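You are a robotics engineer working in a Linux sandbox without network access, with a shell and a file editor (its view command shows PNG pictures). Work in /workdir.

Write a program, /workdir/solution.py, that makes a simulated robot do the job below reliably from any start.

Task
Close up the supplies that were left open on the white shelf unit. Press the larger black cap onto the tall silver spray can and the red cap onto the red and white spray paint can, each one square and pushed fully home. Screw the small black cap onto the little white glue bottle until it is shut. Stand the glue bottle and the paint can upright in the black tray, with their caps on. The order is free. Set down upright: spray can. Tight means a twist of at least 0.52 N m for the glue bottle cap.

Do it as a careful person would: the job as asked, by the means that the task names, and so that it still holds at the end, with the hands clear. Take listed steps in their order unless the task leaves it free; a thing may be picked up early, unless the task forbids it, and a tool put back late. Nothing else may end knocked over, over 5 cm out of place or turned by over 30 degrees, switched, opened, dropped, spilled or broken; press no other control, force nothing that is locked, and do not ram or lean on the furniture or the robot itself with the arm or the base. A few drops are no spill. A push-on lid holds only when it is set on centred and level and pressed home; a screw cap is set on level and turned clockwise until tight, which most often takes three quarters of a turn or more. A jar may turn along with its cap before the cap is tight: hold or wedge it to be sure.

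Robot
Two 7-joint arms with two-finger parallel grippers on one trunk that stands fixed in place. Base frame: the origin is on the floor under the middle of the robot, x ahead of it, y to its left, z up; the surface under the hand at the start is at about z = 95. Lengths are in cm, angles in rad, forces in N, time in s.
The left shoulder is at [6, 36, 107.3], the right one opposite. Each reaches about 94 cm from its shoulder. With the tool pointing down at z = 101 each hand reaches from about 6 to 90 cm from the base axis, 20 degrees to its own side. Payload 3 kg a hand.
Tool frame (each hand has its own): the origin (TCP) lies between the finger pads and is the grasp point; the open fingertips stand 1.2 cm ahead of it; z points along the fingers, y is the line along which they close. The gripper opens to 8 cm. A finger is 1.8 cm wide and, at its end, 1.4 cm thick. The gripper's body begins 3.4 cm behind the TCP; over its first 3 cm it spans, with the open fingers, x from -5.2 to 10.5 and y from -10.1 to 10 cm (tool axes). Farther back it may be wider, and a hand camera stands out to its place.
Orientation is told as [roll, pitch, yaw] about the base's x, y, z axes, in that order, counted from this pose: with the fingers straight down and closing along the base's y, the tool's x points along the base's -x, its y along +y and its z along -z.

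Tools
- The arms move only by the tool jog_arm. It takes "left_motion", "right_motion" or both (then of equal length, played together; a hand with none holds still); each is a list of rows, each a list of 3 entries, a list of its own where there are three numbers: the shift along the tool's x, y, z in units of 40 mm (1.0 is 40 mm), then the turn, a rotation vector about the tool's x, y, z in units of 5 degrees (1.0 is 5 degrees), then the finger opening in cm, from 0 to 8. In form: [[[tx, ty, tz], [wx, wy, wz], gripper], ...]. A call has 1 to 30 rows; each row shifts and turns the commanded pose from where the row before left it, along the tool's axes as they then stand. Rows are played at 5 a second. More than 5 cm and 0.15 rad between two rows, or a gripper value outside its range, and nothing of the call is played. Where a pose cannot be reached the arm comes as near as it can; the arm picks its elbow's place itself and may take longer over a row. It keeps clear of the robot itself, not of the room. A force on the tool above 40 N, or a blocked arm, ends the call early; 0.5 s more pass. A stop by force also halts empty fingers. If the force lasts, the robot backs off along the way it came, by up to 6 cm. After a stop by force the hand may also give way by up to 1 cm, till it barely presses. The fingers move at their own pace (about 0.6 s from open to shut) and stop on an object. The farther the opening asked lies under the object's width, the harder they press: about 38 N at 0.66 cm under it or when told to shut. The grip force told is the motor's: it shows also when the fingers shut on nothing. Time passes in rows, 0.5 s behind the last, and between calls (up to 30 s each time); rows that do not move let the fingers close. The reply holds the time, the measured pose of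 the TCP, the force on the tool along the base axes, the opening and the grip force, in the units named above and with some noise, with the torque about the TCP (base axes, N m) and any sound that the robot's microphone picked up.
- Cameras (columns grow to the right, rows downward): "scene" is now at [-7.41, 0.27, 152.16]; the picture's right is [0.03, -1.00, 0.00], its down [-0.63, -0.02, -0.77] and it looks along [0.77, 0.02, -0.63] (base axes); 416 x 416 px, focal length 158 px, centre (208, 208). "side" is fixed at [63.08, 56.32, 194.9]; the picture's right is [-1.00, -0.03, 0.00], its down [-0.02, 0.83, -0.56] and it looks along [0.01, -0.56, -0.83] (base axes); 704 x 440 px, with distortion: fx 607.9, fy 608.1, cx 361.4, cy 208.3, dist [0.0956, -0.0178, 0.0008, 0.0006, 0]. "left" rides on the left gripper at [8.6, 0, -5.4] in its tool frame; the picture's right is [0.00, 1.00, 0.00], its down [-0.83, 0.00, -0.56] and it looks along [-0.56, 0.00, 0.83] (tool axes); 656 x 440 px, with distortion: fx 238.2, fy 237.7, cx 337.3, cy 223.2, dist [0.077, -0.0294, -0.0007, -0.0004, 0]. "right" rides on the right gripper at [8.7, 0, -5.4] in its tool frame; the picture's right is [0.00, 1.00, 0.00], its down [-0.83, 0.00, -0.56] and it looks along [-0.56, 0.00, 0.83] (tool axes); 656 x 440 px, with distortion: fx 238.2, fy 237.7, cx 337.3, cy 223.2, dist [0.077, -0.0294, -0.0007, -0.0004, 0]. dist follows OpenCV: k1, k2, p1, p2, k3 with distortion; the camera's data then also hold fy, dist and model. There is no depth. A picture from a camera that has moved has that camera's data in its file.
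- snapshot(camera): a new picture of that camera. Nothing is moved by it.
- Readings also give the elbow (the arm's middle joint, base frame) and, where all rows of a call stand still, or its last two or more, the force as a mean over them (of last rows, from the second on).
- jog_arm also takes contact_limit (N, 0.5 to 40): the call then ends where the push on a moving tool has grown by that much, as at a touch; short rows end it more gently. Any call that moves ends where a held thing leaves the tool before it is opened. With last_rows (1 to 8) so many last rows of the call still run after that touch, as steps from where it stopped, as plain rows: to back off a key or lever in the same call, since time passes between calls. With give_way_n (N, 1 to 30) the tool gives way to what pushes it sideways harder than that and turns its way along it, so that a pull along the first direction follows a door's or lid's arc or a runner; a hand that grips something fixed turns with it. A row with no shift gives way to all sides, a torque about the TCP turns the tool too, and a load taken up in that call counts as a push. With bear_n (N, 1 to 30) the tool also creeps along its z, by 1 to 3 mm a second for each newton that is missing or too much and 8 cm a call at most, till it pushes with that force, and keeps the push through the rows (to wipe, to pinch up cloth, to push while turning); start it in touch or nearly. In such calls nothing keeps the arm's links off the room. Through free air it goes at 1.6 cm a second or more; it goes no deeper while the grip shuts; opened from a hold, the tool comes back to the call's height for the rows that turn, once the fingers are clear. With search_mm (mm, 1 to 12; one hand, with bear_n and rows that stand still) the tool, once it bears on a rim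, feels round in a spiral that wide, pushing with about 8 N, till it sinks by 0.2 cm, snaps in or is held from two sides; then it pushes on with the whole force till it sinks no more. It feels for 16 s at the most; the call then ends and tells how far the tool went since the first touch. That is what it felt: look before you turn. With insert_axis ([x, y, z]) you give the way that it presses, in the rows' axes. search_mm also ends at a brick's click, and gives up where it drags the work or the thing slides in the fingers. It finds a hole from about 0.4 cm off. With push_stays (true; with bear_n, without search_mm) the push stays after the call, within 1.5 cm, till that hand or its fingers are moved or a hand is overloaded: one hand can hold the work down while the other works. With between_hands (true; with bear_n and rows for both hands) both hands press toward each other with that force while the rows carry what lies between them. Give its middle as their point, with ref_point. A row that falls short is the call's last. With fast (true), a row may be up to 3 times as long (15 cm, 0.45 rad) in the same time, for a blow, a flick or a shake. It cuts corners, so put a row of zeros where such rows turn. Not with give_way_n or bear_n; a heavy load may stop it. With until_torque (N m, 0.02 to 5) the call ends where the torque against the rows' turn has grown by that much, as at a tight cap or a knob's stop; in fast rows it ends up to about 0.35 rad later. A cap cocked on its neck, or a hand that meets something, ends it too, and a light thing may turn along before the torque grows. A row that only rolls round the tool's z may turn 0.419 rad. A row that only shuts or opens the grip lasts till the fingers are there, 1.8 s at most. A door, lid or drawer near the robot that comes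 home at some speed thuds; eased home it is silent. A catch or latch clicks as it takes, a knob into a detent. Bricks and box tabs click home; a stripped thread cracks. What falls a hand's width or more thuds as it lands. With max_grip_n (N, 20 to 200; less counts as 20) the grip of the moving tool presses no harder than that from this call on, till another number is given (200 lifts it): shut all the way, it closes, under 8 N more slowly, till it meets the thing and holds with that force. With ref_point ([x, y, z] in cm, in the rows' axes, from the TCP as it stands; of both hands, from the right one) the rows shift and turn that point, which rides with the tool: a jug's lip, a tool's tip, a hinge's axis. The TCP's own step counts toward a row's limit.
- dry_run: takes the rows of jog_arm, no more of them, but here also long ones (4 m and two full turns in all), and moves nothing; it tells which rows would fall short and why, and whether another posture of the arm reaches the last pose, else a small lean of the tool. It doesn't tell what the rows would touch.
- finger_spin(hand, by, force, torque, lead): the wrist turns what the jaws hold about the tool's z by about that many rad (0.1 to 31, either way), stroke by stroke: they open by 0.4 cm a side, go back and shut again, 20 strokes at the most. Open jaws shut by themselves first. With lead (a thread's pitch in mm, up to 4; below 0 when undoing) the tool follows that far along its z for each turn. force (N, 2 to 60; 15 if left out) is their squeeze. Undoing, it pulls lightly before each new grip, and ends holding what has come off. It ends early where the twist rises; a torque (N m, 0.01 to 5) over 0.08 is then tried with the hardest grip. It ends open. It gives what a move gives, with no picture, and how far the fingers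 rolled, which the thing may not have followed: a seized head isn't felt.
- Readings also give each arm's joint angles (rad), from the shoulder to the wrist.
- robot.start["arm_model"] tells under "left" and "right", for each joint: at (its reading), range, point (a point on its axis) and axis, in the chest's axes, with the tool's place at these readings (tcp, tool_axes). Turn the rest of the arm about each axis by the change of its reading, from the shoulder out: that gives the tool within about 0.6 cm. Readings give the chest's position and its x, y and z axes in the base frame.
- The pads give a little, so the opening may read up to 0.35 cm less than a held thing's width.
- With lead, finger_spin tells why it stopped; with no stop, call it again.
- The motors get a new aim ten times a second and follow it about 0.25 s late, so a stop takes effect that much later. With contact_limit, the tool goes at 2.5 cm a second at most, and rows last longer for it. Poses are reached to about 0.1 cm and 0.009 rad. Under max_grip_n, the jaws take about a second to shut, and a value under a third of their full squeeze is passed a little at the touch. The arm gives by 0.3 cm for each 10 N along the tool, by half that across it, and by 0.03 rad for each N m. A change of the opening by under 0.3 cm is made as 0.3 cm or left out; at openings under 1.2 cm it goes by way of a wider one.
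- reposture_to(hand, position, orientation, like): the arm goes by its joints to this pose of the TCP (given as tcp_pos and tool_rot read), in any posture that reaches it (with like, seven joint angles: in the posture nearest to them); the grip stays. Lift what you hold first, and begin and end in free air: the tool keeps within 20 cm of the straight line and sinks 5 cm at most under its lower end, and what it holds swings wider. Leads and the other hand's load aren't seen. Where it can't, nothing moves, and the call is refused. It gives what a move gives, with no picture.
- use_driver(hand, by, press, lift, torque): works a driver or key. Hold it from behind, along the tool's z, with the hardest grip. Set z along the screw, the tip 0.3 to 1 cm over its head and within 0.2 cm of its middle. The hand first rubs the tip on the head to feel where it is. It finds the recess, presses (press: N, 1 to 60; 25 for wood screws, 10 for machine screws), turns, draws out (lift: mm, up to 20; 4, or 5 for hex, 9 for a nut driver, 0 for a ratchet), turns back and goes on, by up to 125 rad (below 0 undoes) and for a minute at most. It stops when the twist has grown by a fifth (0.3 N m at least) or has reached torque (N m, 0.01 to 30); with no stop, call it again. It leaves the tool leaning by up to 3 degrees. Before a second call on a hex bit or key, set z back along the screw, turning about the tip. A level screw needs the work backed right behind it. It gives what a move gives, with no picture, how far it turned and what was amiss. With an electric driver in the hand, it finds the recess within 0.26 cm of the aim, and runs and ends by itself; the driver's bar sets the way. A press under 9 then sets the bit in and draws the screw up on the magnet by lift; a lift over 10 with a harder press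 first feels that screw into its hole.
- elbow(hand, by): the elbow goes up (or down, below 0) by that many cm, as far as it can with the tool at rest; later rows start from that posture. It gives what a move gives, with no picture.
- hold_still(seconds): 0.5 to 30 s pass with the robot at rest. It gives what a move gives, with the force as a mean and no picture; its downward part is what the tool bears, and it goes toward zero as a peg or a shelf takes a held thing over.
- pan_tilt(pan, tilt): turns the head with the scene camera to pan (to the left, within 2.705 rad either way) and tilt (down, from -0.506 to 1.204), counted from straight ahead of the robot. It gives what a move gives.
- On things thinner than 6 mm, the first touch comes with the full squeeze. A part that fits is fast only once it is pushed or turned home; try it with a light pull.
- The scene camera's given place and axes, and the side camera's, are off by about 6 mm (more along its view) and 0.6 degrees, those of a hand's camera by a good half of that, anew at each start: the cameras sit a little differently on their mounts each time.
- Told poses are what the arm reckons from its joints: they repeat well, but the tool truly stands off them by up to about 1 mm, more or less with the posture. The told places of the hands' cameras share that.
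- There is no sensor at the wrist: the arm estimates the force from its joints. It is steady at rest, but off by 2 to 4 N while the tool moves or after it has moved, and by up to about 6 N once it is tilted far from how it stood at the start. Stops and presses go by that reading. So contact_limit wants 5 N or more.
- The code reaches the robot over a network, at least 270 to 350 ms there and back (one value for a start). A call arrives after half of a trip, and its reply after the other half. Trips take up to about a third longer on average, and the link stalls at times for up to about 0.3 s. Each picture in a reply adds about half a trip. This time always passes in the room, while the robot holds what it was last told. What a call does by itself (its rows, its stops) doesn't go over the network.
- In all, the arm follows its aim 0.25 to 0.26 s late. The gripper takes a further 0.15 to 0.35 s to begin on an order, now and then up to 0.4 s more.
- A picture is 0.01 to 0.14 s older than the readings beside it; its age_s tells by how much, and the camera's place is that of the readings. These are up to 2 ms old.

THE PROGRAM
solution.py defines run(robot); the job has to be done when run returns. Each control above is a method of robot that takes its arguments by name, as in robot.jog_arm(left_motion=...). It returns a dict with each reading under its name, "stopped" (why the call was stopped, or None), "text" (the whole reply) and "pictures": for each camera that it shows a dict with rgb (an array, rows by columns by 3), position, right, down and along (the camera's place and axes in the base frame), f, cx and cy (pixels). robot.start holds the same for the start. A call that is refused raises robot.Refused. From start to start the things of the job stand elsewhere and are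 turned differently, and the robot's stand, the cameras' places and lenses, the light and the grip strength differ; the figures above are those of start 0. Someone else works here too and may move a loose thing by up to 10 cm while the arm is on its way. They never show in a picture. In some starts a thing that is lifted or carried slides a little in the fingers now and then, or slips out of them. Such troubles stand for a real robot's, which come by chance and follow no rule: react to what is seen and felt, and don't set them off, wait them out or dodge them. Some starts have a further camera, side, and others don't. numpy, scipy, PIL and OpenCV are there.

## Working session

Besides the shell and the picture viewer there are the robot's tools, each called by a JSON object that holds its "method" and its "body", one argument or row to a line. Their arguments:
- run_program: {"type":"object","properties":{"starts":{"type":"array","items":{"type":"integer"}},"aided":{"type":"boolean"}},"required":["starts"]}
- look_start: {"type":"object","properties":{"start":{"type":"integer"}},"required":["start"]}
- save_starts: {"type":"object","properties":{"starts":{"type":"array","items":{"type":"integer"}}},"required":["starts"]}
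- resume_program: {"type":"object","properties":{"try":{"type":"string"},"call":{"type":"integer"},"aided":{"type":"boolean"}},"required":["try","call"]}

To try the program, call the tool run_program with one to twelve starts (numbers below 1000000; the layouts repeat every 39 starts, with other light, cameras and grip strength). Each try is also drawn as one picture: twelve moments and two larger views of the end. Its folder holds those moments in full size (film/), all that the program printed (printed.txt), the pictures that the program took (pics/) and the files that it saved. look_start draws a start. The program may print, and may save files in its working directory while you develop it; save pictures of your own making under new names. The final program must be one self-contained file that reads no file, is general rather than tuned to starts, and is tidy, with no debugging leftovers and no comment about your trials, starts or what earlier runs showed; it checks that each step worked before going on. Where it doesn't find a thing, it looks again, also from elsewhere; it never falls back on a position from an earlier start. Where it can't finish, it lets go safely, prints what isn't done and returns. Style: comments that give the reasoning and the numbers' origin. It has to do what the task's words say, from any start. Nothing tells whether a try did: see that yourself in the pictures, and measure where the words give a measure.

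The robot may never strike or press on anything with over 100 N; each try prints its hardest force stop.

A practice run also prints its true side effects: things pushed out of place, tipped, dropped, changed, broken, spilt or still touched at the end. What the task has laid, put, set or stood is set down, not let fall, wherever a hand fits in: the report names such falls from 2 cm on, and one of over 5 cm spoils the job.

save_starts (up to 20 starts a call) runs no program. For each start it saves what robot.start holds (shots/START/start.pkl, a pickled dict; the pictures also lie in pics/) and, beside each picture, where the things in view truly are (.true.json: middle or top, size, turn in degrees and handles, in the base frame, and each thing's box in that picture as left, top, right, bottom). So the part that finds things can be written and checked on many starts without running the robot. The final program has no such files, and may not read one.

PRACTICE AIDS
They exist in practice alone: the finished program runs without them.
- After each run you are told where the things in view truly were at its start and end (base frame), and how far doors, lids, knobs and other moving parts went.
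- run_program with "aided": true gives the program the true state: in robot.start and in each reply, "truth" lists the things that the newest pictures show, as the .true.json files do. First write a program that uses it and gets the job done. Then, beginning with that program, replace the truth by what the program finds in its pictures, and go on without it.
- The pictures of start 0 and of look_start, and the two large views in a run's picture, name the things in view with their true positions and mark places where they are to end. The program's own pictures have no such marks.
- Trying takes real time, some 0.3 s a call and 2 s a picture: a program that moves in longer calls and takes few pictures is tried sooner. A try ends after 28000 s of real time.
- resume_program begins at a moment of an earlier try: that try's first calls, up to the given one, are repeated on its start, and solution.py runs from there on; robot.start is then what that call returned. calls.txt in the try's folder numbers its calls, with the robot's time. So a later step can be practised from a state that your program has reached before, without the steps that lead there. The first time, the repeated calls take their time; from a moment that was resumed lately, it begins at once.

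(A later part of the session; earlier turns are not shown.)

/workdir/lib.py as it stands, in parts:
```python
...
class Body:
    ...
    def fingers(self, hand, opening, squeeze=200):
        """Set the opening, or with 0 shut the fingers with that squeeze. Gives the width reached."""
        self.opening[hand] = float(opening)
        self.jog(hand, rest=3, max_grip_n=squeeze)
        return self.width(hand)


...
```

```bash
cd /workdir && sed -n '/^#214 /,/^#226 /p' runs/021_start3/log.txt | cut -c1-260; cat build.sh; cat dev/p1.py; cat dev/sub.py; cat dev/faults.py
```

```text
#214 rep l t520.6 p[67.43, 37.65, 104.54] F[-1.7, 0.1, -0.8] Tz0.25,-0.13 w7.99,0.1
#215 snap left
   FIT confirm red cap m0.76 s1.00 moved[0.1, 0.0, 0.0] err[0.6, 1.2, -0.2]mm tilt180.0/180
   FIT right_way_up red cap m0.76 s1.00 moved[-0.0, -0.0, 0.0] err[0.6, 1.2, -0.2]mm tilt180.0/180
   FIT right_way_up red cap m0.68 s1.00 moved[-0.0, -3.9, 0.0] err[0.6, -2.7, -0.2]mm tilt0.0/180
#216 jog l t525.2 p[67.47, 32.8, 98.76] F[-0.1, 3.5, 0.4] Tz0.09,-0.07 w7.99,0.1
#217 jog l t528.5 p[67.47, 32.82, 98.83] F[0.1, 3.4, 0.5] Tz0.06,-0.07 w5.91,17.6
#218 jog l t531.0 p[67.52, 32.8, 102.28] F[-0.3, 3.3, -0.9] Tz0.25,-0.04 w5.84,17.1 <red cap in hand [2.01, -0.04, 2.73]t179>
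== set_down left
!! SURPRISE false set_down
== set_down left
!! SURPRISE false set_down
== set_down left
!! SURPRISE false set_down
== set_down left
#219 snap left
== lower left
#220 jog l t533.6 p[67.47, 32.91, 100.98] F[0.1, 3.4, 0.5] Tz0.2,-0.13 w5.84,17.6 STOP stopped in row 2 (left hand): the force on the tool changed by as much as was asked; the commanded pose now lies on the row's line, as far along as the tool got
!! SURPRISE stopped in row 2 (left hand): the force on the tool changed by as much as was asked; the commanded pose now lies on the row's line, as far along as the tool got
#221 jog l t534.9 p[67.44, 32.74, 102.25] F[0.2, 3.2, -2.1] Tz0.13,-0.12 w5.84,17.6
== set_down left
!! SURPRISE false set_down
== set_down left
!! SURPRISE false set_down
== set_down left
!! SURPRISE false set_down
== set_down left
#223 snap left
== lower left
#224 jog l t540.1 p[67.46, 32.81, 100.98] F[0.3, 3.1, -2.0] Tz0.21,-0.12 w5.84,17.8 STOP stopped in row 2 (left hand): the force on the tool changed by as much as was asked; the commanded pose now lies on the row's line, as far along as the tool got
!! SURPRISE stopped in row 2 (left hand): the force on the tool changed by as much as was asked; the commanded pose now lies on the row's line, as far along as the tool got
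#225 jog l t541.3 p[67.45, 32.76, 102.21] F[1.1, 2.2, -1.3] Tz0.01,-0.11 w5.84,18.0
== set_down left
!! SURPRISE false set_down
== set_down left
!! SURPRISE false set_down
== set_down left
!! SURPRISE false set_down
== set_down left
#227 snap left
== lower left
#228 jog l t546.4 p[67.41, 32.8, 100.94] F[1.1, 2.3, -1.3] Tz0.14,0.06 w5.84,17.8 STOP stopped in row 2 (left hand): the force on the tool changed by as much as was asked; the commanded pose now lies on the row's line, as far along as the tool got
!! SURPRISE stopped in row 2 (left hand): the force on the tool changed by as much as was asked; the commanded pose now lies on the row's line, as far along as the tool got
#229 jog l t547.6 p[67.39, 32.66, 102.22] F[-0.5, 2.9, -2.3] Tz0.1,0.06 w5.84,17.5
== set_down left
!! SURPRISE false set_down
== set_down left
!! SURPRISE false set_down
== set_down left
!! SURPRISE false set_down
== set_down left
#231 snap left
== lower left
#232 jog l t552.6 p[67.44, 32.85, 100.92] F[-0.6, 3.0, -2.3] Tz0.11,-0.1 w5.84,17.7 STOP stopped in row 2 (left hand): the force on the tool changed by as much as was asked; the commanded pose now lies on the row's line, as far along as the tool got
!! SURPRISE stopped in row 2 (left hand): the force on the tool changed by as much as was asked; the commanded pose now lies on the row's line, as far along as the tool got
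#233 jog l t553.9 p[67.33, 32.6, 102.2] F[-0.8, 0.2, -1.2] Tz0.17,-0.13 w5.84,17.6
== set_down left
!! SURPRISE false set_down
== set_down left
!! SURPRISE false set_down
== set_down left
!! SURPRISE false set_down
== set_down left
#235 snap left
== lower left
#236 jog l t558.9 p[67.35, 32.82, 100.94] F[-0.8, 0.2, -1.2] Tz0.22,-0.06 w5.84,17.7 STOP stopped in row 2 (left hand): the force on the tool changed by as much as was asked; the commanded pose now lies on the row's line, as far along as the tool got
!! SURPRISE stopped in row 2 (left hand): the force on the tool changed by as much as was asked; the commanded pose now lies on the row's line, as far along as the tool got
#237 jog l t560.2 p[67.33, 32.54, 102.11] F[-0.7, 2.2, -0.8] Tz0.26,-0.07 w5.84,17.7
== set_down left
!! SURPRISE false set_down
== set_down left
!! SURPRISE false set_down
== set_down left
!! SURPRISE false set_down
== set_down left
#239 snap left
== lower left
#240 jog l t565.3 p[67.39, 32.8, 100.93] F[-0.6, 2.2, -0.7] Tz0.13,0.05 w5.84,17.6 STOP stopped in row 2 (left hand): the force on the tool changed by as much as was asked; the commanded pose now lies on the row's line, as far along as the tool got
!! SURPRISE stopped in row 2 (left hand): the force on the tool changed by as much as was asked; the commanded pose now lies on the row's line, as far along as the tool got
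#241 jog l t566.6 p[67.34, 32.48, 102.11] F[-1.2, 0.2, -0.9] Tz0.35,0.0 w5.84,18.0
== set_down left
!! SURPRISE false set_down
== set_down left
!! SURPRISE false set_down
== set_down left
!! SURPRISE false set_down
== set_down left
#243 snap left
== lower left
#244 jog l t571.8 p[67.36, 32.71, 100.92] F[-1.0, 0.6, -0.8] Tz0.39,0.01 w5.84,17.7 STOP stopped in row 2 (left hand): the force on the tool changed by as much as was asked; the commanded pose now lies on the row's line, as far along as the tool got
!! SURPRISE stopped in row 2 (left hand): the force on the tool changed by as much as was asked; the commanded pose now lies on the row's line, as far along as the tool got
#245 jog l t572.9 p[67.33, 32.52, 102.1] F[-0.7, 1.4, -1.7] Tz0.27,-0.1 w5.84,17.6
== set_down left
!! SURPRISE false set_down
== set_down left
!! SURPRISE false set_down
== set_down left
!! SURPRISE false set_down
== set_down left
#247 snap left
== lower left
#248 jog l t577.5 p[67.37, 32.85, 100.37] F[1.1, -0.7, 5.3] Tz0.07,-0.12 w5.87,17.8 <red cap in hand [1.5, -0.09, 2.35]t180>
#249 jog l t578.7 p[67.38, 32.85, 100.37] F[-0.1, 0.8, 7.3] Tz0.03,-0.12 w5.87,18.1
#250 jog l t579.8 p[67.37, 32.85, 100.37] F[-0.9, 0.6, 9.8] Tz0.05,-0.13 w5.87,17.7
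#251 jog l t581.5 p[67.38, 32.85, 100.34] F[-2.4, 0.0, 17.8] Tz0.14,-0.12 w5.87,18.0
#252 jog l t583.1 p[67.39, 32.85, 100.32] F[-3.9, -0.2, 21.8] Tz0.1,-0.11 w5.87,19.1
#253 jog l t584.5 p[67.48, 32.88, 99.8] F[0.4, -0.2, 16.6] Tz0.27,-0.09 w5.87,18.6 <red cap in hand [1.11, -0.11, 1.93]t180>
#254 jog l t586.0 p[67.48, 32.88, 99.79] F[-1.1, -0.5, 21.9] Tz0.11,-0.07 w5.87,18.7
#255 jog l t587.5 p[67.5, 32.88, 99.37] F[0.9, 1.8, 17.5] Tz0.25,0.04 w5.87,19.2 <red cap in hand [0.84, -0.03, 1.6]t180>
#256 jog l t589.0 p[67.49, 32.88, 99.35] F[2.1, 1.5, 22.5] Tz0.1,0.07 w5.91,19.3
#257 jog l t590.5 p[67.42, 32.85, 98.87] F[0.8, 2.0, 19.1] Tz0.37,0.0 w5.87,18.9 <red cap in hand [0.55, -0.04, 1.2]t180>
#258 jog l t592.0 p[67.42, 32.85, 98.85] F[1.4, 1.8, 22.9] Tz0.26,0.02 w5.91,19.3
== let_go left
#259 jog l t593.2 p[67.41, 32.85, 98.85] F[1.6, 2.0, 21.2] Tz0.18,0.02 w5.91,20.1
#260 jog l t596.0 p[67.39, 32.85, 98.84] F[-1.8, 1.2, 0.3] Tz0.24,0.01 w7.99,0.1
#261 jog l t598.2 p[67.14, 37.52, 103.68] F[-0.7, 0.9, -0.4] Tz0.27,0.0 w7.99,0.0
#262 snap left
   FIT confirm red cap m0.74 s1.00 moved[0.5, -0.4, 0.0] err[0.2, -0.1, -0.2]mm tilt180.0/180
   FIT right_way_up red cap m0.73 s1.00 moved[0.0, 0.0, 0.0] err[0.2, -0.1, -0.2]mm tilt180.0/180
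   FIT right_way_up red cap m0.62 s1.00 moved[0.2, -4.0, 0.0] err[0.4, -4.1, -0.2]mm tilt0.0/180
== take red cap left lean-140 cost3.7 to[67.4, 32.5, 95.0]
#263 jog l t610.0 p[67.14, 37.5, 103.68] F[-0.9, 0.8, -0.7] Tz0.28,0.0 w7.99,0.1
#264 rep l t611.2 p[67.43, 37.63, 104.47] F[-1.7, 1.1, -0.2] Tz0.47,-0.09 w7.99,0.1
#265 snap left
   FIT confirm red cap m0.75 s1.00 moved[-0.1, 0.4, 0.0] err[0.1, 0.3, -0.2]mm tilt180.0/180
   FIT right_way_up red cap m0.75 s1.00 moved[-0.0, 0.0, 0.0] err[0.1, 0.3, -0.2]mm tilt180.0/180
   FIT right_way_up red cap m0.66 s1.00 moved[-0.0, -3.9, 0.0] err[0.0, -3.6, -0.2]mm tilt0.0/180
#266 jog l t615.7 p[67.39, 32.79, 98.88] F[-1.9, 1.5, 0.9] Tz0.29,-0.04 w7.99,0.1
#267 jog l t618.8 p[67.4, 32.79, 98.94] F[-2.0, 1.2, 0.8] Tz0.38,-0.08 w5.91,17.0
#268 jog l t620.7 p[67.41, 32.81, 102.34] F[-1.5, 1.5, -0.9] Tz0.26,-0.09 w5.91,17.4 <red cap in hand [0.63, -0.11, 1.22]t180>
== set_down left
!! SURPRISE false set_down
== set_down left
!! SURPRISE false set_down
== set_down left
!! SURPRISE false set_down
== set_down left
#269 snap left
== lower left
#270 jog l t623.1 p[67.41, 32.71, 100.35] F[-0.7, 2.0, 0.9] Tz0.21,-0.1 w5.91,17.4
#271 jog l t624.2 p[67.32, 32.83, 100.38] F[-0.2, 2.0, 1.4] Tz0.28,-0.08 w5.91,17.3
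#272 jog l t625.3 p[67.41, 32.82, 100.38] F[-1.0, 2.1, 1.4] Tz0.44,-0.1 w5.91,17.7
#273 jog l t627.0 p[67.43, 32.72, 99.94] F[-0.6, 2.5, 2.1] Tz0.17,-0.1 w5.91,16.8
#274 jog l t628.5 p[67.32, 32.85, 99.73] F[-1.0, 2.7, 1.7] Tz0.3,-0.09 w5.91,17.6
#275 jog l t630.0 p[67.42, 32.72, 99.42] F[-1.6, 3.1, 1.6] Tz0.24,-0.11 w5.91,17.2
#276 jog l t631.5 p[67.3, 32.77, 99.17] F[-1.0, 3.0, 1.4] Tz0.18,-0.12 w5.91,16.8
#277 jog l t633.0 p[67.41, 32.76, 98.96] F[-0.9, 2.9, 1.9] Tz0.36,-0.16 w5.91,17.5
#278 jog l t634.5 p[67.42, 32.77, 98.95] F[-1.2, 2.7, 5.6] Tz0.35,-0.16 w5.91,17.4
#279 jog l t635.9 p[67.42, 32.78, 98.95] F[0.4, 1.9, 11.6] Tz0.36,-0.15 w5.91,16.7
== let_go left
#280 jog l t637.0 p[67.37, 32.82, 98.93] F[-0.4, 2.9, 4.2] Tz0.36,-0.16 w5.91,17.6
#281 jog l t639.0 p[67.36, 32.82, 98.81] F[-0.6, 2.6, 2.2] Tz0.36,-0.17 w7.99,0.0
#282 jog l t641.3 p[67.35, 37.68, 104.62] F[-1.6, 0.7, -0.1] Tz0.28,-0.15 w7.99,0.0
#283 snap left
   FIT confirm red cap m0.77 s1.00 moved[-0.2, 0.5, 0.0] err[0.5, 0.7, -0.2]mm tilt180.0/180 (old)
   FIT right_way_up red cap m0.77 s1.00 moved[-0.0, -0.0, 0.0] err[0.5, 0.7, -0.2]mm tilt180.0/180 (old)
   FIT right_way_up red cap m0.67 s1.00 moved[0.1, -3.8, 0.0] err[0.7, -3.1, -0.2]mm tilt0.0/180 (old)
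== take red cap left lean-140 cost3.7 to[67.4, 32.5, 95.0]
#284 jog l t652.7 p[67.38, 37.67, 104.54] F[-1.5, 0.9, -0.4] Tz0.27,-0.13 w7.99,0.1
#285 snap left
   FIT confirm red cap m0.77 s1.00 moved[-0.0, 0.1, 0.0] err[0.5, 0.8, -0.2]mm tilt180.0/180 (old)
   FIT right_way_up red cap m0.77 s1.00 moved[0.0, -0.0, 0.0] err[0.5, 0.8, -0.2]mm tilt180.0/180 (old)
   FIT right_way_up red cap m0.69 s1.00 moved[-0.0, -3.9, 0.0] err[0.5, -3.1, -0.2]mm tilt0.0/180 (old)
#286 jog l t657.4 p[67.39, 32.86, 98.77] F[0.6, 0.9, -0.1] Tz0.2,-0.15 w7.99,0.1
#287 jog l t660.0 p[67.42, 32.85, 98.82] F[0.8, 0.8, 0.9] Tz0.27,-0.17 w5.91,17.8
#288 jog l t661.9 p[67.38, 32.84, 102.23] F[-0.2, 1.4, -1.9] Tz0.0,-0.14 w5.91,17.9 <red cap in hand [0.53, -0.08, 1.16]t180>
== set_down left
!! SURPRISE false set_down
== set_down left
!! SURPRISE false set_down
== set_down left
!! SURPRISE false set_down
== set_down left
#289 snap left
== lower left
#290 jog l t664.3 p[67.38, 32.74, 100.28] F[-1.8, 0.9, 1.5] Tz0.34,-0.13 w5.91,17.2
#291 jog l t665.4 p[67.4, 32.86, 100.18] F[-1.9, -0.1, 1.3] Tz0.24,-0.13 w5.91,17.8
#292 jog l t666.5 p[67.4, 32.85, 100.18] F[-1.7, 0.0, 1.4] Tz0.23,-0.12 w5.91,17.6
#293 jog l t668.2 p[67.36, 32.81, 99.82] F[-1.8, 0.9, 1.6] Tz0.33,-0.14 w5.91,17.2
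#294 jog l t669.8 p[67.35, 32.78, 99.61] F[-2.0, 1.2, 1.7] Tz0.36,-0.14 w5.91,17.9
#295 jog l t671.4 p[67.37, 32.78, 99.31] F[-2.1, 1.1, 1.2] Tz0.32,-0.1 w5.91,17.3
#296 jog l t672.8 p[67.36, 32.8, 99.1] F[-2.5, 1.8, 1.4] Tz0.4,-0.05 w5.91,18.0
#297 jog l t674.2 p[67.36, 32.8, 98.85] F[-2.4, 2.0, 2.8] Tz0.31,-0.05 w5.91,17.6
#298 jog l t675.7 p[67.37, 32.81, 98.84] F[-2.8, 1.6, 8.2] Tz0.33,-0.05 w5.91,17.5
== let_go left
#299 jog l t676.8 p[67.36, 32.81, 98.84] F[-2.6, 1.8, 4.6] Tz0.32,-0.04 w5.91,17.6
#300 jog l t678.7 p[67.36, 32.81, 98.85] F[-2.5, 2.0, 2.3] Tz0.35,-0.06 w7.99,0.0
#301 jog l t681.0 p[67.38, 37.62, 104.56] F[-0.2, 0.6, 0.1] Tz0.22,0.0 w7.99,0.1
#302 snap left
   FIT confirm red cap m0.76 s1.00 moved[0.2, 0.1, 0.0] err[0.9, 0.4, -0.3]mm tilt180.0/180 (old)
   FIT right_way_up red cap m0.76 s1.00 moved[-0.0, 0.0, 0.0] err[0.9, 0.4, -0.3]mm tilt180.0/180 (old)
   FIT right_way_up red cap m0.68 s1.00 moved[0.0, -3.9, 0.0] err[0.9, -3.5, -0.2]mm tilt0.0/180 (old)
== take red cap left lean-140 cost3.7 to[67.4, 32.5, 95.0]
#303 jog l t692.5 p[67.39, 37.61, 104.55] F[-0.2, 0.6, 0.1] Tz0.22,-0.01 w7.99,0.1
#304 snap left
   FIT confirm red cap m0.75 s1.00 moved[-0.0, -0.1, 0.0] err[0.9, 0.3, -0.3]mm tilt180.0/180 (old)
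   FIT right_way_up red cap m0.75 s1.00 moved[-0.0, -0.0, 0.0] err[0.8, 0.3, -0.3]mm tilt180.0/180 (old)
   FIT right_way_up red cap m0.68 s1.00 moved[-0.1, -3.9, 0.0] err[0.8, -3.6, -0.2]mm tilt0.0/180 (old)
#305 jog l t697.2 p[67.34, 32.87, 98.76] F[0.3, 0.6, 1.2] Tz0.29,-0.02 w7.99,0.0
#306 jog l t700.3 p[67.41, 32.87, 98.78] F[-0.5, 1.1, 1.2] Tz0.33,0.0 w5.91,17.8
#307 jog l t702.7 p[67.42, 32.82, 102.29] F[-2.2, 3.0, -1.7] Tz0.18,-0.01 w5.87,19.8 <red cap in hand [0.43, -0.12, 1.18]t180>
== set_down left
!! SURPRISE false set_down
== set_down left
!! SURPRISE false set_down
== set_down left
!! SURPRISE false set_down
== set_down left
#308 rep l t703.9 p[67.42, 32.81, 102.29] F[-2.2, 3.0, -1.8] Tz0.18,-0.03 w5.87,19.7
#309 snap left
== lower left
#310 jog l t706.3 p[67.32, 32.93, 100.15] F[0.3, 1.6, -0.2] Tz0.24,-0.09 w5.87,19.5
#311 jog l t707.5 p[67.37, 32.81, 100.21] F[0.0, 1.7, -0.5] Tz0.19,-0.1 w5.87,19.7
#312 jog l t708.6 p[67.4, 32.94, 100.18] F[-0.1, 1.4, -0.5] Tz0.16,-0.09 w5.87,20.1
#313 jog l t710.4 p[67.4, 32.93, 99.8] F[-0.4, 2.2, 0.4] Tz0.21,-0.1 w5.87,19.3
#314 jog l t711.9 p[67.38, 32.82, 99.54] F[-0.3, 2.0, 0.2] Tz0.18,-0.08 w5.87,19.5
#315 jog l t713.4 p[67.39, 32.87, 99.26] F[-0.7, 1.1, -0.5] Tz0.28,-0.08 w5.87,19.8
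#316 jog l t714.8 p[67.4, 32.86, 99.07] F[-1.4, 1.4, 0.1] Tz0.37,-0.09 w5.87,19.4
#317 jog l t716.4 p[67.34, 32.86, 98.78] F[-1.1, 0.3, 0.4] Tz0.42,-0.11 w5.87,19.4
#318 jog l t717.9 p[67.34, 32.86, 98.77] F[-2.3, -0.1, 4.2] Tz0.42,-0.07 w5.87,19.5
#319 jog l t719.3 p[67.38, 32.88, 98.77] F[-3.1, -0.1, 10.4] Tz0.36,-0.08 w5.87,20.0
== let_go left
#320 jog l t720.4 p[67.4, 32.9, 98.77] F[-1.6, 0.0, 2.9] Tz0.28,-0.08 w5.87,19.7
#321 jog l t722.2 p[67.39, 32.92, 98.7] F[-0.9, -0.5, 0.1] Tz0.22,-0.07 w7.99,0.0
#322 jog l t724.6 p[67.38, 37.7, 104.54] F[-1.5, 2.1, -1.1] Tz0.49,-0.04 w7.99,0.2
#323 snap left
   FIT confirm red cap m0.76 s1.00 moved[-0.4, 0.6, 0.0] err[0.3, 0.8, -0.2]mm tilt180.0/180
   FIT right_way_up red cap m0.76 s1.00 moved[-0.0, -0.0, 0.0] err[0.3, 0.8, -0.2]mm tilt180.0/180
   FIT right_way_up red cap m0.67 s1.00 moved[0.0, -3.8, 0.0] err[0.3, -3.0, -0.2]mm tilt0.0/180
== take red cap left lean-140 cost3.7 to[67.4, 32.5, 95.0]
#324 jog l t736.1 p[67.39, 37.72, 104.52] F[-1.5, 2.1, -1.1] Tz0.48,-0.04 w7.99,0.1
#325 snap left
   FIT confirm red cap m0.76 s1.00 moved[-0.0, 0.0, 0.0] err[0.3, 0.8, -0.2]mm tilt180.0/180
   FIT right_way_up red cap m0.76 s1.00 moved[0.0, -0.0, 0.0] err[0.3, 0.8, -0.2]mm tilt180.0/180
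   FIT right_way_up red cap m0.67 s1.00 moved[0.0, -3.8, 0.0] err[0.3, -3.0, -0.2]mm tilt0.0/180
#326 jog l t740.7 p[67.3, 32.8, 98.74] F[-0.3, 3.6, -0.3] Tz0.14,-0.07 w7.99,0.1
#327 jog l t743.8 p[67.29, 32.83, 98.79] F[-0.4, 3.6, -0.1] Tz0.15,-0.08 w5.91,16.9
#328 jog l t745.8 p[67.28, 32.82, 102.27] F[0.4, 2.1, -1.2] Tz0.03,-0.08 w5.91,17.1 <red cap in hand [0.51, -0.08, 1.1]t180>
< truncated lines 239-260 >
...104.33] F[-0.9, 1.8, -1.4] Tz0.18,0.02 w7.99,0.0
#342 snap left
   FIT confirm red cap m0.75 s1.00 moved[0.6, 1.2, 0.0] err[0.3, 1.5, -0.2]mm tilt180.0/180
   FIT right_way_up red cap m0.76 s1.00 moved[0.0, 0.0, 0.0] err[0.3, 1.5, -0.2]mm tilt180.0/180
   FIT right_way_up red cap m0.69 s1.00 moved[0.0, -3.8, 0.0] err[0.3, -2.3, -0.2]mm tilt0.0/180
== take red cap left lean-140 cost3.7 to[67.4, 32.5, 95.0]
#343 jog l t775.2 p[67.38, 37.63, 104.33] F[-1.0, 1.7, -1.4] Tz0.2,0.02 w7.99,0.0
#344 rep l t776.3 p[67.4, 37.75, 104.58] F[-1.2, 1.8, -1.7] Tz0.27,0.03 w7.99,0.0
#345 snap left
   FIT confirm red cap m0.76 s1.00 moved[-0.1, -0.4, 0.0] err[0.2, 1.1, -0.2]mm tilt180.0/180
   FIT right_way_up red cap m0.76 s1.00 moved[-0.0, -0.0, 0.0] err[0.2, 1.1, -0.2]mm tilt180.0/180
   FIT right_way_up red cap m0.68 s1.00 moved[-0.1, -3.9, 0.0] err[0.1, -2.8, -0.2]mm tilt0.0/180
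#346 jog l t780.9 p[67.46, 32.84, 98.72] F[-1.3, 2.3, -0.2] Tz0.3,-0.05 w7.99,0.1
#347 jog l t783.8 p[67.46, 32.89, 98.77] F[-1.3, 2.2, -0.1] Tz0.29,-0.05 w5.87,18.6
#348 jog l t785.8 p[67.45, 32.91, 102.34] F[-0.7, 3.6, -0.7] Tz0.13,-0.05 w5.87,18.9 <red cap in hand [0.56, -0.05, 1.15]t180>
== set_down left
!! SURPRISE false set_down
== set_down left
!! SURPRISE false set_down
== set_down left
!! SURPRISE false set_down
== set_down left
#349 snap left
== lower left
#350 jog l t788.1 p[67.37, 32.81, 100.05] F[-0.6, 2.5, 1.2] Tz0.4,-0.07 w5.87,18.9
#351 jog l t789.3 p[67.37, 32.78, 100.21] F[-0.7, 2.9, 0.1] Tz0.24,-0.08 w5.87,18.5
#352 jog l t790.3 p[67.38, 32.78, 100.21] F[-0.7, 2.8, 0.2] Tz0.24,-0.07 w5.87,18.9
#353 jog l t792.0 p[67.35, 32.82, 99.8] F[-1.0, 2.8, 0.4] Tz0.51,-0.09 w5.87,18.8
#354 jog l t793.5 p[67.37, 32.81, 99.48] F[-0.6, 2.4, 0.8] Tz0.28,-0.07 w5.87,19.0
#355 jog l t795.0 p[67.39, 32.82, 99.27] F[-0.8, 2.7, -0.0] Tz0.22,-0.08 w5.87,19.1
#356 jog l t796.4 p[67.39, 32.83, 99.01] F[-1.0, 2.9, 0.2] Tz0.26,-0.08 w5.87,19.5
#357 jog l t797.9 p[67.4, 32.83, 98.78] F[-1.3, 3.0, 0.4] Tz0.33,-0.07 w5.87,18.8
#358 jog l t799.4 p[67.42, 32.84, 98.75] F[-1.7, 2.4, 4.7] Tz0.32,-0.07 w5.87,18.5
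#359 jog l t800.9 p[67.43, 32.85, 98.75] F[-0.0, 1.6, 10.4] Tz0.27,-0.08 w5.87,18.6
== let_go left
#360 jog l t802.0 p[67.35, 32.81, 98.75] F[-1.2, 2.0, 2.9] Tz0.16,-0.08 w5.87,19.2
#361 jog l t803.8 p[67.35, 32.81, 98.65] F[-0.7, 2.3, 0.9] Tz0.34,-0.08 w7.99,0.1
#362 jog l t806.2 p[67.34, 37.64, 104.43] F[-1.3, 0.2, -2.0] Tz0.3,-0.03 w7.99,0.1
#363 snap left
   FIT confirm red cap m0.77 s1.00 moved[0.0, -0.0, 0.0] err[0.8, 0.2, -0.3]mm tilt180.0/180
   FIT right_way_up red cap m0.77 s1.00 moved[-0.0, -0.0, 0.0] err[0.8, 0.2, -0.3]mm tilt180.0/180
   FIT right_way_up red cap m0.67 s1.00 moved[0.0, -3.8, 0.0] err[0.8, -3.6, -0.2]mm tilt0.0/180
== take red cap left lean-140 cost3.7 to[67.4, 32.5, 95.0]
#364 jog l t815.9 p[67.34, 37.63, 104.43] F[-1.3, 0.2, -1.9] Tz0.29,-0.02 w7.99,0.1
#365 rep l t817.0 p[67.36, 37.62, 104.52] F[-1.2, 0.5, -1.7] Tz0.22,-0.03 w7.99,0.1
#366 snap left
   FIT confirm red cap m0.76 s1.00 moved[-0.1, 0.1, 0.0] err[0.7, 0.4, -0.3]mm tilt180.0/180
   FIT right_way_up red cap m0.76 s1.00 moved[-0.0, 0.0, 0.0] err[0.7, 0.4, -0.3]mm tilt180.0/180
   FIT right_way_up red cap m0.68 s1.00 moved[0.1, -3.8, 0.0] err[0.8, -3.4, -0.2]mm tilt0.0/180
#367 jog l t821.5 p[67.34, 32.83, 98.79] F[-1.5, 3.7, 0.9] Tz0.29,0.07 w7.99,0.0
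#368 jog l t824.6 p[67.35, 32.81, 98.83] F[-0.9, 3.5, 0.5] Tz0.22,0.07 w5.87,19.2
#369 jog l t826.5 p[67.35, 32.84, 102.3] F[-0.5, 2.3, -1.3] Tz0.31,0.06 w5.87,19.1 <red cap in hand [0.58, -0.05, 1.21]t180>
== set_down left
!! SURPRISE false set_down
== set_down left
!! SURPRISE false set_down
== set_down left
!! SURPRISE false set_down
== set_down left
#370 snap left
== lower left
#371 jog l t829.0 p[67.35, 32.81, 100.27] F[-0.4, 1.6, -0.5] Tz0.16,0.02 w5.87,19.1
#372 jog l t830.7 p[67.36, 32.8, 99.87] F[0.2, 1.5, -0.6] Tz0.17,0.03 w5.87,18.6
#373 jog l t832.2 p[67.36, 32.78, 99.6] F[0.2, 1.7, -0.6] Tz0.24,0.05 w5.87,18.7
#374 jog l t833.7 p[67.36, 32.77, 99.3] F[-0.3, 1.7, -0.9] Tz0.25,0.04 w5.87,19.0
#375 jog l t835.1 p[67.42, 32.8, 99.06] F[-0.2, 2.0, -1.2] Tz0.16,0.03 w5.87,19.3
#376 jog l t836.6 p[67.4, 32.81, 98.84] F[-0.6, 1.7, -0.5] Tz0.14,0.02 w5.87,18.7
#377 jog l t838.1 p[67.37, 32.82, 98.82] F[0.4, 1.0, 3.4] Tz0.17,0.0 w5.87,18.4
#378 jog l t839.6 p[67.39, 32.84, 98.81] F[-2.8, 1.0, 9.7] Tz0.24,0.02 w5.87,19.8
== let_go left
#379 jog l t840.7 p[67.35, 32.84, 98.82] F[-0.8, 1.1, 2.4] Tz0.2,0.01 w5.87,19.3
#380 jog l t842.6 p[67.34, 32.82, 98.72] F[-1.3, 1.2, 0.2] Tz0.32,0.01 w7.99,0.1
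#381 jog l t844.9 p[67.36, 37.58, 104.48] F[-1.5, 1.5, -1.6] Tz0.32,0.02 w7.99,0.1
#382 snap left
   FIT confirm red cap m0.76 s1.00 moved[-0.2, 0.8, 0.0] err[0.5, 1.0, -0.3]mm tilt180.0/180
   FIT right_way_up red cap m0.76 s1.00 moved[0.0, 0.0, 0.0] err[0.5, 1.0, -0.3]mm tilt180.0/180
   FIT right_way_up red cap m0.68 s1.00 moved[0.0, -3.9, 0.0] err[0.5, -2.9, -0.2]mm tilt0.0/180
== take red cap left lean-140 cost3.7 to[67.4, 32.5, 95.0]
#383 jog l t854.9 p[67.37, 37.57, 104.45] F[-1.5, 1.8, -1.6] Tz0.32,0.04 w7.99,0.1
#384 rep l t856.2 p[67.34, 37.7, 104.48] F[-1.6, 1.8, -1.6] Tz0.41,-0.09 w7.99,0.0
#385 snap left
   FIT confirm red cap m0.75 s1.00 moved[0.0, -0.2, 0.0] err[0.5, 0.9, -0.3]mm tilt180.0/180
   FIT right_way_up red cap m0.75 s1.00 moved[0.0, -0.0, 0.0] err[0.6, 0.9, -0.3]mm tilt180.0/180
   FIT right_way_up red cap m0.67 s1.00 moved[-0.1, -3.9, 0.0] err[0.5, -3.1, -0.2]mm tilt0.0/180
#386 jog l t860.9 p[67.43, 32.86, 98.85] F[-0.8, 1.9, 0.4] Tz0.34,-0.06 w7.99,0.0
#387 jog l t863.6 p[67.47, 32.85, 98.89] F[-0.7, 1.9, 0.8] Tz0.34,-0.08 w5.87,19.6
#388 jog l t865.4 p[67.4, 32.84, 102.33] F[-1.1, 2.3, 0.2] Tz0.23,-0.11 w5.87,18.8 <red cap in hand [0.6, 0.0, 1.24]t180>
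== set_down left
!! SURPRISE false set_down
== set_down left
!! SURPRISE false set_down
== set_down left
!! SURPRISE false set_down
== set_down left
#389 rep l t866.6 p[67.41, 32.82, 102.34] F[-1.5, 2.4, 0.5] Tz0.23,-0.11 w5.87,18.6
#390 snap left
== lower left
#391 jog l t868.9 p[67.33, 32.74, 100.31] F[-2.7, 1.8, 2.1] Tz0.31,-0.07 w5.87,18.9
#392 jog l t870.0 p[67.34, 32.75, 100.33] F[-2.7, 1.9, 2.1] Tz0.31,-0.05 w5.87,19.0
#393 jog l t871.0 p[67.44, 32.85, 100.3] F[-2.7, 1.8, 0.8] Tz0.31,-0.05 w5.87,19.5
#394 jog l t872.8 p[67.45, 32.85, 99.88] F[-2.4, 1.8, 1.0] Tz0.42,-0.06 w5.87,18.9
#395 jog l t874.3 p[67.33, 32.78, 99.65] F[-2.0, 2.0, 0.9] Tz0.3,-0.06 w5.87,18.2
#396 jog l t875.7 p[67.4, 32.78, 99.36] F[-2.3, 2.3, 1.3] Tz0.42,-0.1 w5.87,18.8
#397 jog l t877.2 p[67.39, 32.79, 99.14] F[-2.6, 2.0, 1.8] Tz0.41,-0.09 w5.87,18.7
#398 jog l t878.7 p[67.41, 32.77, 98.91] F[-2.7, 1.5, 2.2] Tz0.41,-0.1 w5.87,18.7
#399 jog l t880.2 p[67.37, 32.78, 98.91] F[-1.3, 0.8, 7.8] Tz0.4,-0.09 w5.87,18.9
== let_go left
#400 jog l t881.3 p[67.38, 32.79, 98.91] F[-2.0, 1.2, 4.0] Tz0.37,-0.09 w5.87,18.3
#401 jog l t883.3 p[67.37, 32.8, 98.89] F[-2.5, 1.4, 2.3] Tz0.37,-0.1 w7.99,0.1
#402 jog l t885.7 p[67.32, 37.66, 104.62] F[-1.4, 1.6, -0.2] Tz0.26,-0.01 w7.99,0.1
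#403 snap left
   FIT confirm red cap m0.75 s1.00 moved[0.1, 0.1, 0.0] err[0.8, 0.4, -0.2]mm tilt180.0/180 (old)
   FIT right_way_up red cap m0.75 s1.00 moved[-0.0, 0.0, 0.0] err[0.8, 0.4, -0.2]mm tilt180.0/180 (old)
   FIT right_way_up red cap m0.66 s1.00 moved[0.2, -3.8, 0.0] err[1.1, -3.4, -0.2]mm tilt0.0/180 (old)
== take red cap left lean-140 cost3.7 to[67.4, 32.5, 95.0]
#404 jog l t895.7 p[67.32, 37.66, 104.6] F[-1.3, 1.6, -0.2] Tz0.25,0.0 w7.99,0.1
#405 rep l t896.9 p[67.41, 37.64, 104.49] F[-1.7, 1.8, 0.3] Tz0.33,0.01 w7.99,0.0
#406 snap left
   FIT confirm red cap m0.74 s1.00 moved[0.0, 0.0, 0.0] err[0.8, 0.4, -0.2]mm tilt180.0/180 (old)
   FIT right_way_up red cap m0.74 s1.00 moved[0.0, -0.0, 0.0] err[0.8, 0.4, -0.2]mm tilt180.0/180 (old)
   FIT right_way_up red cap m0.67 s1.00 moved[0.0, -3.8, 0.0] err[0.8, -3.5, -0.2]mm tilt0.0/180 (old)
#407 jog l t901.4 p[67.36, 32.76, 98.8] F[-1.7, 1.7, 1.1] Tz0.36,-0.13 w7.99,0.0
#408 jog l t904.6 p[67.38, 32.75, 98.87] F[-1.7, 1.8, 1.4] Tz0.33,-0.13 w5.91,17.9
#409 jog l t906.5 p[67.38, 32.79, 102.28] F[-1.3, 0.7, 0.7] Tz0.13,-0.11 w5.91,17.0 <red cap in hand [0.6, -0.08, 1.17]t180>
== set_down left
!! SURPRISE false set_down
== set_down left
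!! SURPRISE false set_down
== set_down left
#410 snap left
== lower left
#411 jog l t909.0 p[67.38, 32.72, 100.27] F[-1.3, 1.1, 1.8] Tz0.39,-0.13 w5.91,17.2
#412 jog l t910.7 p[67.37, 32.73, 99.93] F[-1.5, 2.2, 1.3] Tz0.28,-0.12 w5.91,17.6
#413 jog l t912.1 p[67.4, 32.76, 99.61] F[-1.7, 2.2, 1.1] Tz0.41,-0.11 w5.91,17.4
#414 jog l t913.6 p[67.38, 32.73, 99.37] F[-2.0, 2.2, 1.2] Tz0.29,-0.11 w5.91,17.9
#415 jog l t915.0 p[67.38, 32.75, 99.14] F[-1.0, 2.4, 1.2] Tz0.25,-0.15 w5.91,17.9
#416 jog l t916.6 p[67.39, 32.75, 98.91] F[-0.8, 2.5, 0.8] Tz0.27,-0.17 w5.91,17.9
#417 jog l t918.1 p[67.42, 32.76, 98.87] F[-1.2, 2.4, 4.8] Tz0.25,-0.16 w5.91,18.4
#418 jog l t919.5 p[67.42, 32.77, 98.87] F[0.4, 1.7, 10.8] Tz0.28,-0.17 w5.91,17.9
== let_go left
#419 jog l t920.6 p[67.34, 32.79, 98.87] F[0.6, 2.5, 3.1] Tz0.22,-0.15 w5.91,18.2
#420 jog l t922.4 p[67.33, 32.67, 98.76] F[-0.2, 2.8, 1.2] Tz0.35,-0.16 w7.99,0.0
#421 jog l t924.9 p[67.36, 37.56, 104.5] F[-1.1, 1.9, -0.7] Tz0.25,-0.1 w7.99,0.1
#422 snap left
   FIT confirm red cap m0.75 s1.00 moved[-0.6, 0.3, 0.0] err[0.1, 0.5, -0.2]mm tilt180.0/180 (old)
   FIT right_way_up red cap m0.75 s1.00 moved[0.0, -0.0, 0.0] err[0.1, 0.5, -0.2]mm tilt180.0/180 (old)
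   FIT right_way_up red cap m0.69 s1.00 moved[-0.1, -3.9, 0.0] err[0.1, -3.4, -0.2]mm tilt0.0/180 (old)
#423 rep l t932.1 p[29.98, 48.05, 138.01] F[2.2, 2.0, -0.3] Tz0.08,-0.06 w7.99,0.1
real 1729s cpu 234s
#!/bin/bash
# usage: build.sh [dev parts...]  -> solution.py ; lib.py is always the plain program
cd /workdir; cat src/[a-z]_*.py > lib.py; cp lib.py solution.py
for p in "$@"; do cat src/dev_$p.py >> solution.py; done
from data import *
import sys
L=pickle.load(open('dev/layouts.pkl','rb'))
MAP={'hair spray can':'silver can','hair spray cap':'black cap','spray can':'paint can','lid':'red cap','glue bottle':'glue bottle','glue bottle cap':'glue cap','black tray':'tray'}
def world(s):
    top=Top.__new__(Top); top.middle,top.axes=L[s]['top']; w=World(top)
    for n,(f,a) in L[s]['things'].items(): w.things[MAP[n]]=Thing(MAP[n],NAMES[n]).at(f,a)
    return w
def lean(load): return round(np.degrees(np.arctan2(-load.axes[0,2],-load.axes[2,2])))
def fmt(c): return f'{c.hand[0]}{lean(c.load)}:{c.cost:.1f}'
def play(w):
    out=[]
    for _ in range(12):
        if w.tight and 'red cap' not in w.things and 'black cap' not in w.things and all(w.stowed(n) for n in STOWED): break
        c,goals=w.plan(); tag='*' if goals else ''
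        if not c: out.append('!!STUCK '+str(list(w.things))); break
        n=c.load.name; out.append(f"{tag}{n[0]}{n.split()[1][2]} {fmt(c)}")
        if n in SEATS and not tag:
            can,seat=SEATS[n]; b=w.things[can]; b.shape=b.shape.topped(w.things.pop(n).shape,seat)
            if n=='glue cap':
                load=grip(b,0); q=c.place.trails[2][-1]; o=other(c.hand); w.started=w.tight=True
                for k,m in enumerate(by_nearness(w.meeting(c.hand,load),q,0)[:12]):
                    if w.room(c.hand,[can]).route(q,m.trails[0][0],3.7,load):
                        out.append(f'm{k} {m.cost:.1f}z{m.spot[2]:.0f}'); break
                else: out.append('!!meet'); continue
                st=by_nearness(w.stowing(c.hand,load) or w.standing(c.hand,load,w.free_goals(b,m.spot)),m.trails[0][-1],1)
                w.things[can]=b.at(st[0].spot)
        else: w.things[n]=w.things[n].at(c.place.spot)
    return out
if __name__=='__main__':
  for s in eval(sys.argv[1]):
    t0=time.time(); print(s,'|'.join(play(world(s))),f'{time.time()-t0:.0f}s',flush=True)
def sub(p,a,b,end=None):
    p='/workdir/'+p; s=open(p).read()
    if end is not None:
        i=s.index(a); j=s.index(end,i) if end else len(s); s=s[:i]+b+s[j:]
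    else:
        assert a in s,(p,a); s=s.replace(a,b)
    open(p,'w').write(s)
# usage: faults.py "{start:['invert:red cap',...]}"  -> writes src/dev_fault.py and builds log+fault
import sys,pickle,os
F={round(float(pickle.load(open(f'/workdir/shots/{s}/start.pkl','rb'))['left_tcp_pos'][0]),2):f for s,f in eval(sys.argv[1]).items()}
open('/workdir/src/dev_fault.py','w').write('''
# ---- development fault injection ----
_FAULTS='''+repr(F)+'''
_adv=Job.advance
def _forget(self,n):
    self.world.load={h:(None if l and l.name==n else l) for h,l in self.world.load.items()}
    if n in self.world.things: self.missing[n]=self.world.things.pop(n)
    self.fallen.add(n)
def _tumble(self,n,tilt,leans):
    w=self.world; t=w.things[n]
    goals=[g._replace(tilt=tilt) for g in w.free_goals(t,t.spot)]
    c=w.carry(n,lambda h,l:w.standing(h,l,goals),np.radians(leans))
    if not c: _w('FAULT impossible',n,tilt); return
    self.errand=goals; self.take(c); self.deliver(c.hand); self.errand=None
def _advance(self):
    if not hasattr(self,'faults'): self.faults=list(_FAULTS.get(round(float(self.body.robot.start['left_tcp_pos'][0]),2),[])); self.rng=np.random.default_rng(int(self.body.robot.start['left_tcp_pos'][1]*100)%1000)
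    w=self.world; b=self.body
    for f in list(self.faults):
        kind,n=f.split(':'); h=next((h for h in HANDS if w.load[h] and w.load[h].name==n),None)
        if kind in('lay','invert') and n in w.things and not any(w.load.values()) and not self.missing and not any(t.tilt for t in w.things.values()):
            self.faults.remove(f); _w('FAULT',f)
            with contextlib.suppress(Surprise): _tumble(self,n,np.pi/2,[30,-50,-60,40])
            if kind=='invert':
                if self.missing: self.fallen.add(n); self.find_missing()
                with contextlib.suppress(Surprise): _tumble(self,n,np.radians(168) if n=='glue cap' else np.pi,[125,120,130,215,210,220])
            _forget(self,n); _w('FAULT done'); break
        if kind in('drop','topple') and h and not self.errand and (n!='glue bottle' or w.started):
            self.faults.remove(f); _w('FAULT',f)
            b.jog(h,(4 if kind=='drop' else -1)*UP,turn=(0,self.rng.choice([-1,1])*(.15 if kind=='drop' else .4),0)); b.fingers(h,8.); self.missing[n]=w.load[h]; _forget(self,n); break
        if kind=='move' and n in w.things and not self.missing and (any(l and (SEATS.get(l.name,[0])[0]==n or n=='tray' and l.name=='paint can') for l in w.load.values()) or n in SEATS):
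            self.faults.remove(f); t=w.things[n]
            for _ in range(50):
                a=self.rng.uniform(0,6.3); g=t.at(t.foot+self.rng.uniform(2.5,9)*np.array([np.cos(a),np.sin(a),0]))
                if n=='tray' or w.crowding(g.foot[None],g,w.things.values())[0]>2: break
            w.things[n]=g; _w('FAULT',f,_r(g.foot-t.foot,1))
    return _adv(self)
Job.advance=_advance
''')
os.system('/workdir/build.sh log fault')
```

```bash
cd /workdir
for s in 5 6 12; do python3 dev/sum.py 021_start$s 1100 | sed 's/; ! false set_down//g'; grep "^== take" runs/021_start$s/log.txt | cut -c9-40 | tr '\n' ';'; echo; done; grep -h "FIT gauge" runs/02[01]*/log.txt | awk '{print $3,$4,$5}' | sort | awk '{k=$1" "$2; a[k]=a[k]" "substr($3,2)} END{for(k in a) print k,a[k]}'
```

```text
5 | FAULT invert:red cap  ; FAULT impossible red cap 3.141592653589793 ; FAULT done ; FAULT move:silver can [-2.3,2.4,0.0] ; low silver can 0.18 [press_cap] ; ! the silver can is not where it was ; #124 refused  | real 1498s cpu 149s
red cap right lean30 cost2.9 to[;red cap left lean-0 cost1.2 to[5;black cap left lean15 cost1.8 to;paint can right lean30 cost4.0 t;glue cap right lean-0 cost5.2 to;glue bottle right lean30 cost7.5;
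6 | FAULT move:black cap [3.6,6.2,0.0] ; #35 STOP stopped (right hand): the held thing left the tool; the ; #35[press_cap] red cap in hand [-10.75,-1.58,12.96]t99 ; ! stopped (right hand): the held thing left the tool; the commanded po ; low black cap 0.09 [press_cap] ; low black cap 0.06 [press_cap] ; low black cap 0.00 [take blac] ; ! the black cap is not where it was ; FAULT topple:glue bottle ; #235[start_thr] glue bottle in hand [-7.3,-0.1,9.79]t90 ; #349[tighten r] glue bottle in hand [-0.19,-0.01,5.49]t0  ; #375[set_down ] glue bottle in hand [-0.41,-0.05,5.63]t1 | real 2168s cpu 227s
red cap right lean-15 cost1.5 to;red cap left lean35 cost7.1 to[4;red cap right lean-15 cost1.7 to;black cap left lean-15 cost1.4 t;black cap left lean15 cost1.7 to;paint can right lean-60 cost7.1 ;glue cap right lean-0 cost1.3 to;glue bottle right lean90 cost5.8;glue bottle right lean-70 cost9.;glue bottle right lean-0 cost0.6;glue bottle left lean30 cost8.6 ;
12 | low paint can 0.34 [press_cap] ; FAULT move:glue bottle [2.9,0.9,0.0] ; low glue bottle 0.11 [start_thr] ; ! the glue bottle is not where it was ; #101[find_miss] glue cap in hand [-0.22,0.03,0.89]t1 ; ! there is no free way to the bottle for the second hand  ; FAULT topple:paint can ; #247 thud  ; #247[take pain] paint can in hand [-5.65,0.07,16.92]t90 | real 1949s cpu 257s
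red cap left lean-0 cost1.3 to[6;black cap left lean-15 cost1.9 t;glue cap right lean-0 cost1.3 to;glue bottle right lean-40 cost6.;paint can right lean-50 cost6.5 ;paint can left lean-90 cost8.0 t;paint can right lean-50 cost6.6 ;
red cap  0.23 0.25 0.26 0.26 0.29 0.32 0.32 0.32 0.33 0.35 0.37 0.37 0.40 0.43 0.43 0.44 0.44 0.46 0.50 0.51 0.52 0.57 0.57 0.59 0.70 0.71 0.76
paint can  0.22 0.23 0.24 0.24 0.25 0.25 0.30 0.32 0.34 0.35 0.37 0.37 0.39 0.39 0.40 0.41 0.41 0.41 0.44 0.47 0.49 0.49
glue cap  0.21 0.23 0.24 0.24 0.26 0.28 0.29 0.31 0.32 0.32 0.33 0.33 0.34 0.35 0.36 0.37 0.38 0.38 0.38 0.41 0.42 0.45 0.47 0.47 0.48 0.49 0.54 0.59 0.67 0.70 0.76
black cap  0.06 0.06 0.23 0.26 0.39 0.39 0.43 0.47 0.48 0.48 0.49 0.50 0.55 0.55 0.56 0.56 0.57 0.57 0.57 0.58 0.58 0.59 0.65 0.65 0.65 0.66 0.68
glue bottle  0.12 0.16 0.21 0.21 0.23 0.26 0.33 0.34 0.34 0.35 0.36 0.36 0.37 0.38 0.38 0.39 0.39 0.41 0.42 0.42 0.42 0.42 0.43 0.43 0.43 0.43 0.44 0.44 0.44 0.44 0.44 0.44 0.44 0.45 0.45 0.45 0.45 0.46 0.46 0.46 0.46 0.46 0.46 0.47 0.47 0.47 0.47 0.47 0.47 0.48 0.48 0.48 0.48 0.48 0.48 0.49 0.49 0.49 0.50 0.50 0.51 0.51 0.51 0.52 0.52 0.52 0.52 0.52 0.53 0.53 0.53 0.53 0.53 0.53 0.53 0.53 0.53 0.53 0.54 0.54 0.54 0.55 0.55 0.56 0.56 0.56 0.56 0.56 0.59 0.59 0.60 0.61 0.62
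```

```bash
cd /workdir && grep -B1 "FIT gauge \(red\|black\|glue\) cap m0.[012]" runs/02[01]*/log.txt | grep -v "^--" | paste - - | sed 's/runs\///g; s/\/log.txt//g' | awk '{$4="";print}' | cut -c1-170
```

```text
020_start10-#40 snap right  FIT gauge red cap m0.26 s0.77 moved[-2.7, 0.1, -5.7] err[-1.9, -0.0, -5.8]mm tilt0.4/0
020_start10-#71 snap left  FIT gauge black cap m0.06 s0.82 moved[-0.1, 0.0, 0.2] err[1.5, -0.1, 0.7]mm tilt0.2/0
020_start10: FIT gauge  cap m0.06 s0.82 moved[0.3, 0.3, 0.1] err[1.9, 0.1, 0.6]mm tilt0.3/0 020_start12- FIT gauge glue cap m0.38 s0.59 moved[0.6, 0.2, 1.8] err[1.7, -0.5
020_start12: FIT gauge  cap m0.26 s0.61 moved[-2.5, 1.1, -0.0] err[-1.1, 0.3, 0.4]mm tilt0.3/0 020_start13- FIT gauge black cap m0.48 s0.80 moved[1.5, -1.8, -5.5] err[0.1
020_start13: FIT gauge  cap m0.23 s0.80 moved[1.0, -1.5, 1.0] err[-0.1, -0.3, 5.9]mm tilt0.0/1 020_start13- FIT gauge glue cap m0.47 s0.63 moved[-0.8, 0.1, -3.1] err[-0.8
020_start13: FIT gauge  cap m0.29 s0.59 moved[1.7, 0.3, 0.0] err[2.0, 0.7, 2.9]mm tilt0.2/1 020_start15-#39 snap right
020_start15: FIT gauge  cap m0.23 s0.73 moved[2.6, -2.3, 2.0] err[4.2, -3.1, 2.9]mm tilt0.4/0 020_start15- FIT gauge glue cap m0.35 s0.57 moved[-1.8, -1.8, -0.3] err[0.9,
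020_start15: FIT gauge  cap m0.23 s0.57 moved[-1.3, -1.9, 0.0] err[1.5, -2.8, 0.7]mm tilt0.3/0 020_start22- FIT gauge black cap m0.50 s0.74 moved[-0.6, 0.2, -6.5] err[0.6
020_start22: FIT gauge  cap m0.26 s0.75 moved[-0.9, 0.1, -0.0] err[0.7, 0.7, 7.3]mm tilt0.3/1 020_start3- FIT gauge glue cap m0.41 s0.63 moved[-0.4, -0.0, -0.0] err[-0.4,
020_start3: FIT gauge  cap m0.24 s0.64 moved[-0.5, -0.0, -0.0] err[-0.1, -0.6, 0.3]mm tilt0.0/0 020_start6- FIT gauge glue cap m0.38 s0.61 moved[0.3, -0.5, -0.4] err[-0.2
020_start6: FIT gauge  cap m0.24 s0.61 moved[0.1, -0.5, 0.0] err[-0.2, 0.3, 0.2]mm tilt0.3/0 020_start7- FIT gauge red cap m0.32 s0.72 moved[1.8, -1.2, -1.2] err[1.2, -0.
020_start7: FIT gauge  cap m0.25 s0.73 moved[3.5, -0.9, -0.0] err[3.0, -0.5, 1.6]mm tilt0.2/0 020_start7-#100 snap right
020_start7: FIT gauge  cap m0.21 s0.51 moved[-2.9, -8.7, 4.5] err[-2.9, -10.4, 4.2]mm tilt1.7/0 021_start12-#113 snap right
021_start12: FIT gauge  cap m0.28 s0.64 moved[0.0, 0.1, -0.4] err[1.7, -0.0, 0.8]mm tilt0.1/0 021_start5-#90 snap left
021_start5: FIT gauge  cap m0.26 s0.79 moved[0.6, 2.2, -0.3] err[1.0, 2.1, -0.0]mm tilt0.2/0 021_start6-#104 snap right
021_start6: FIT gauge  cap m0.29 s0.75 moved[-0.7, -2.6, 0.2] err[-1.6, -1.3, 0.6]mm tilt0.2/0
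```

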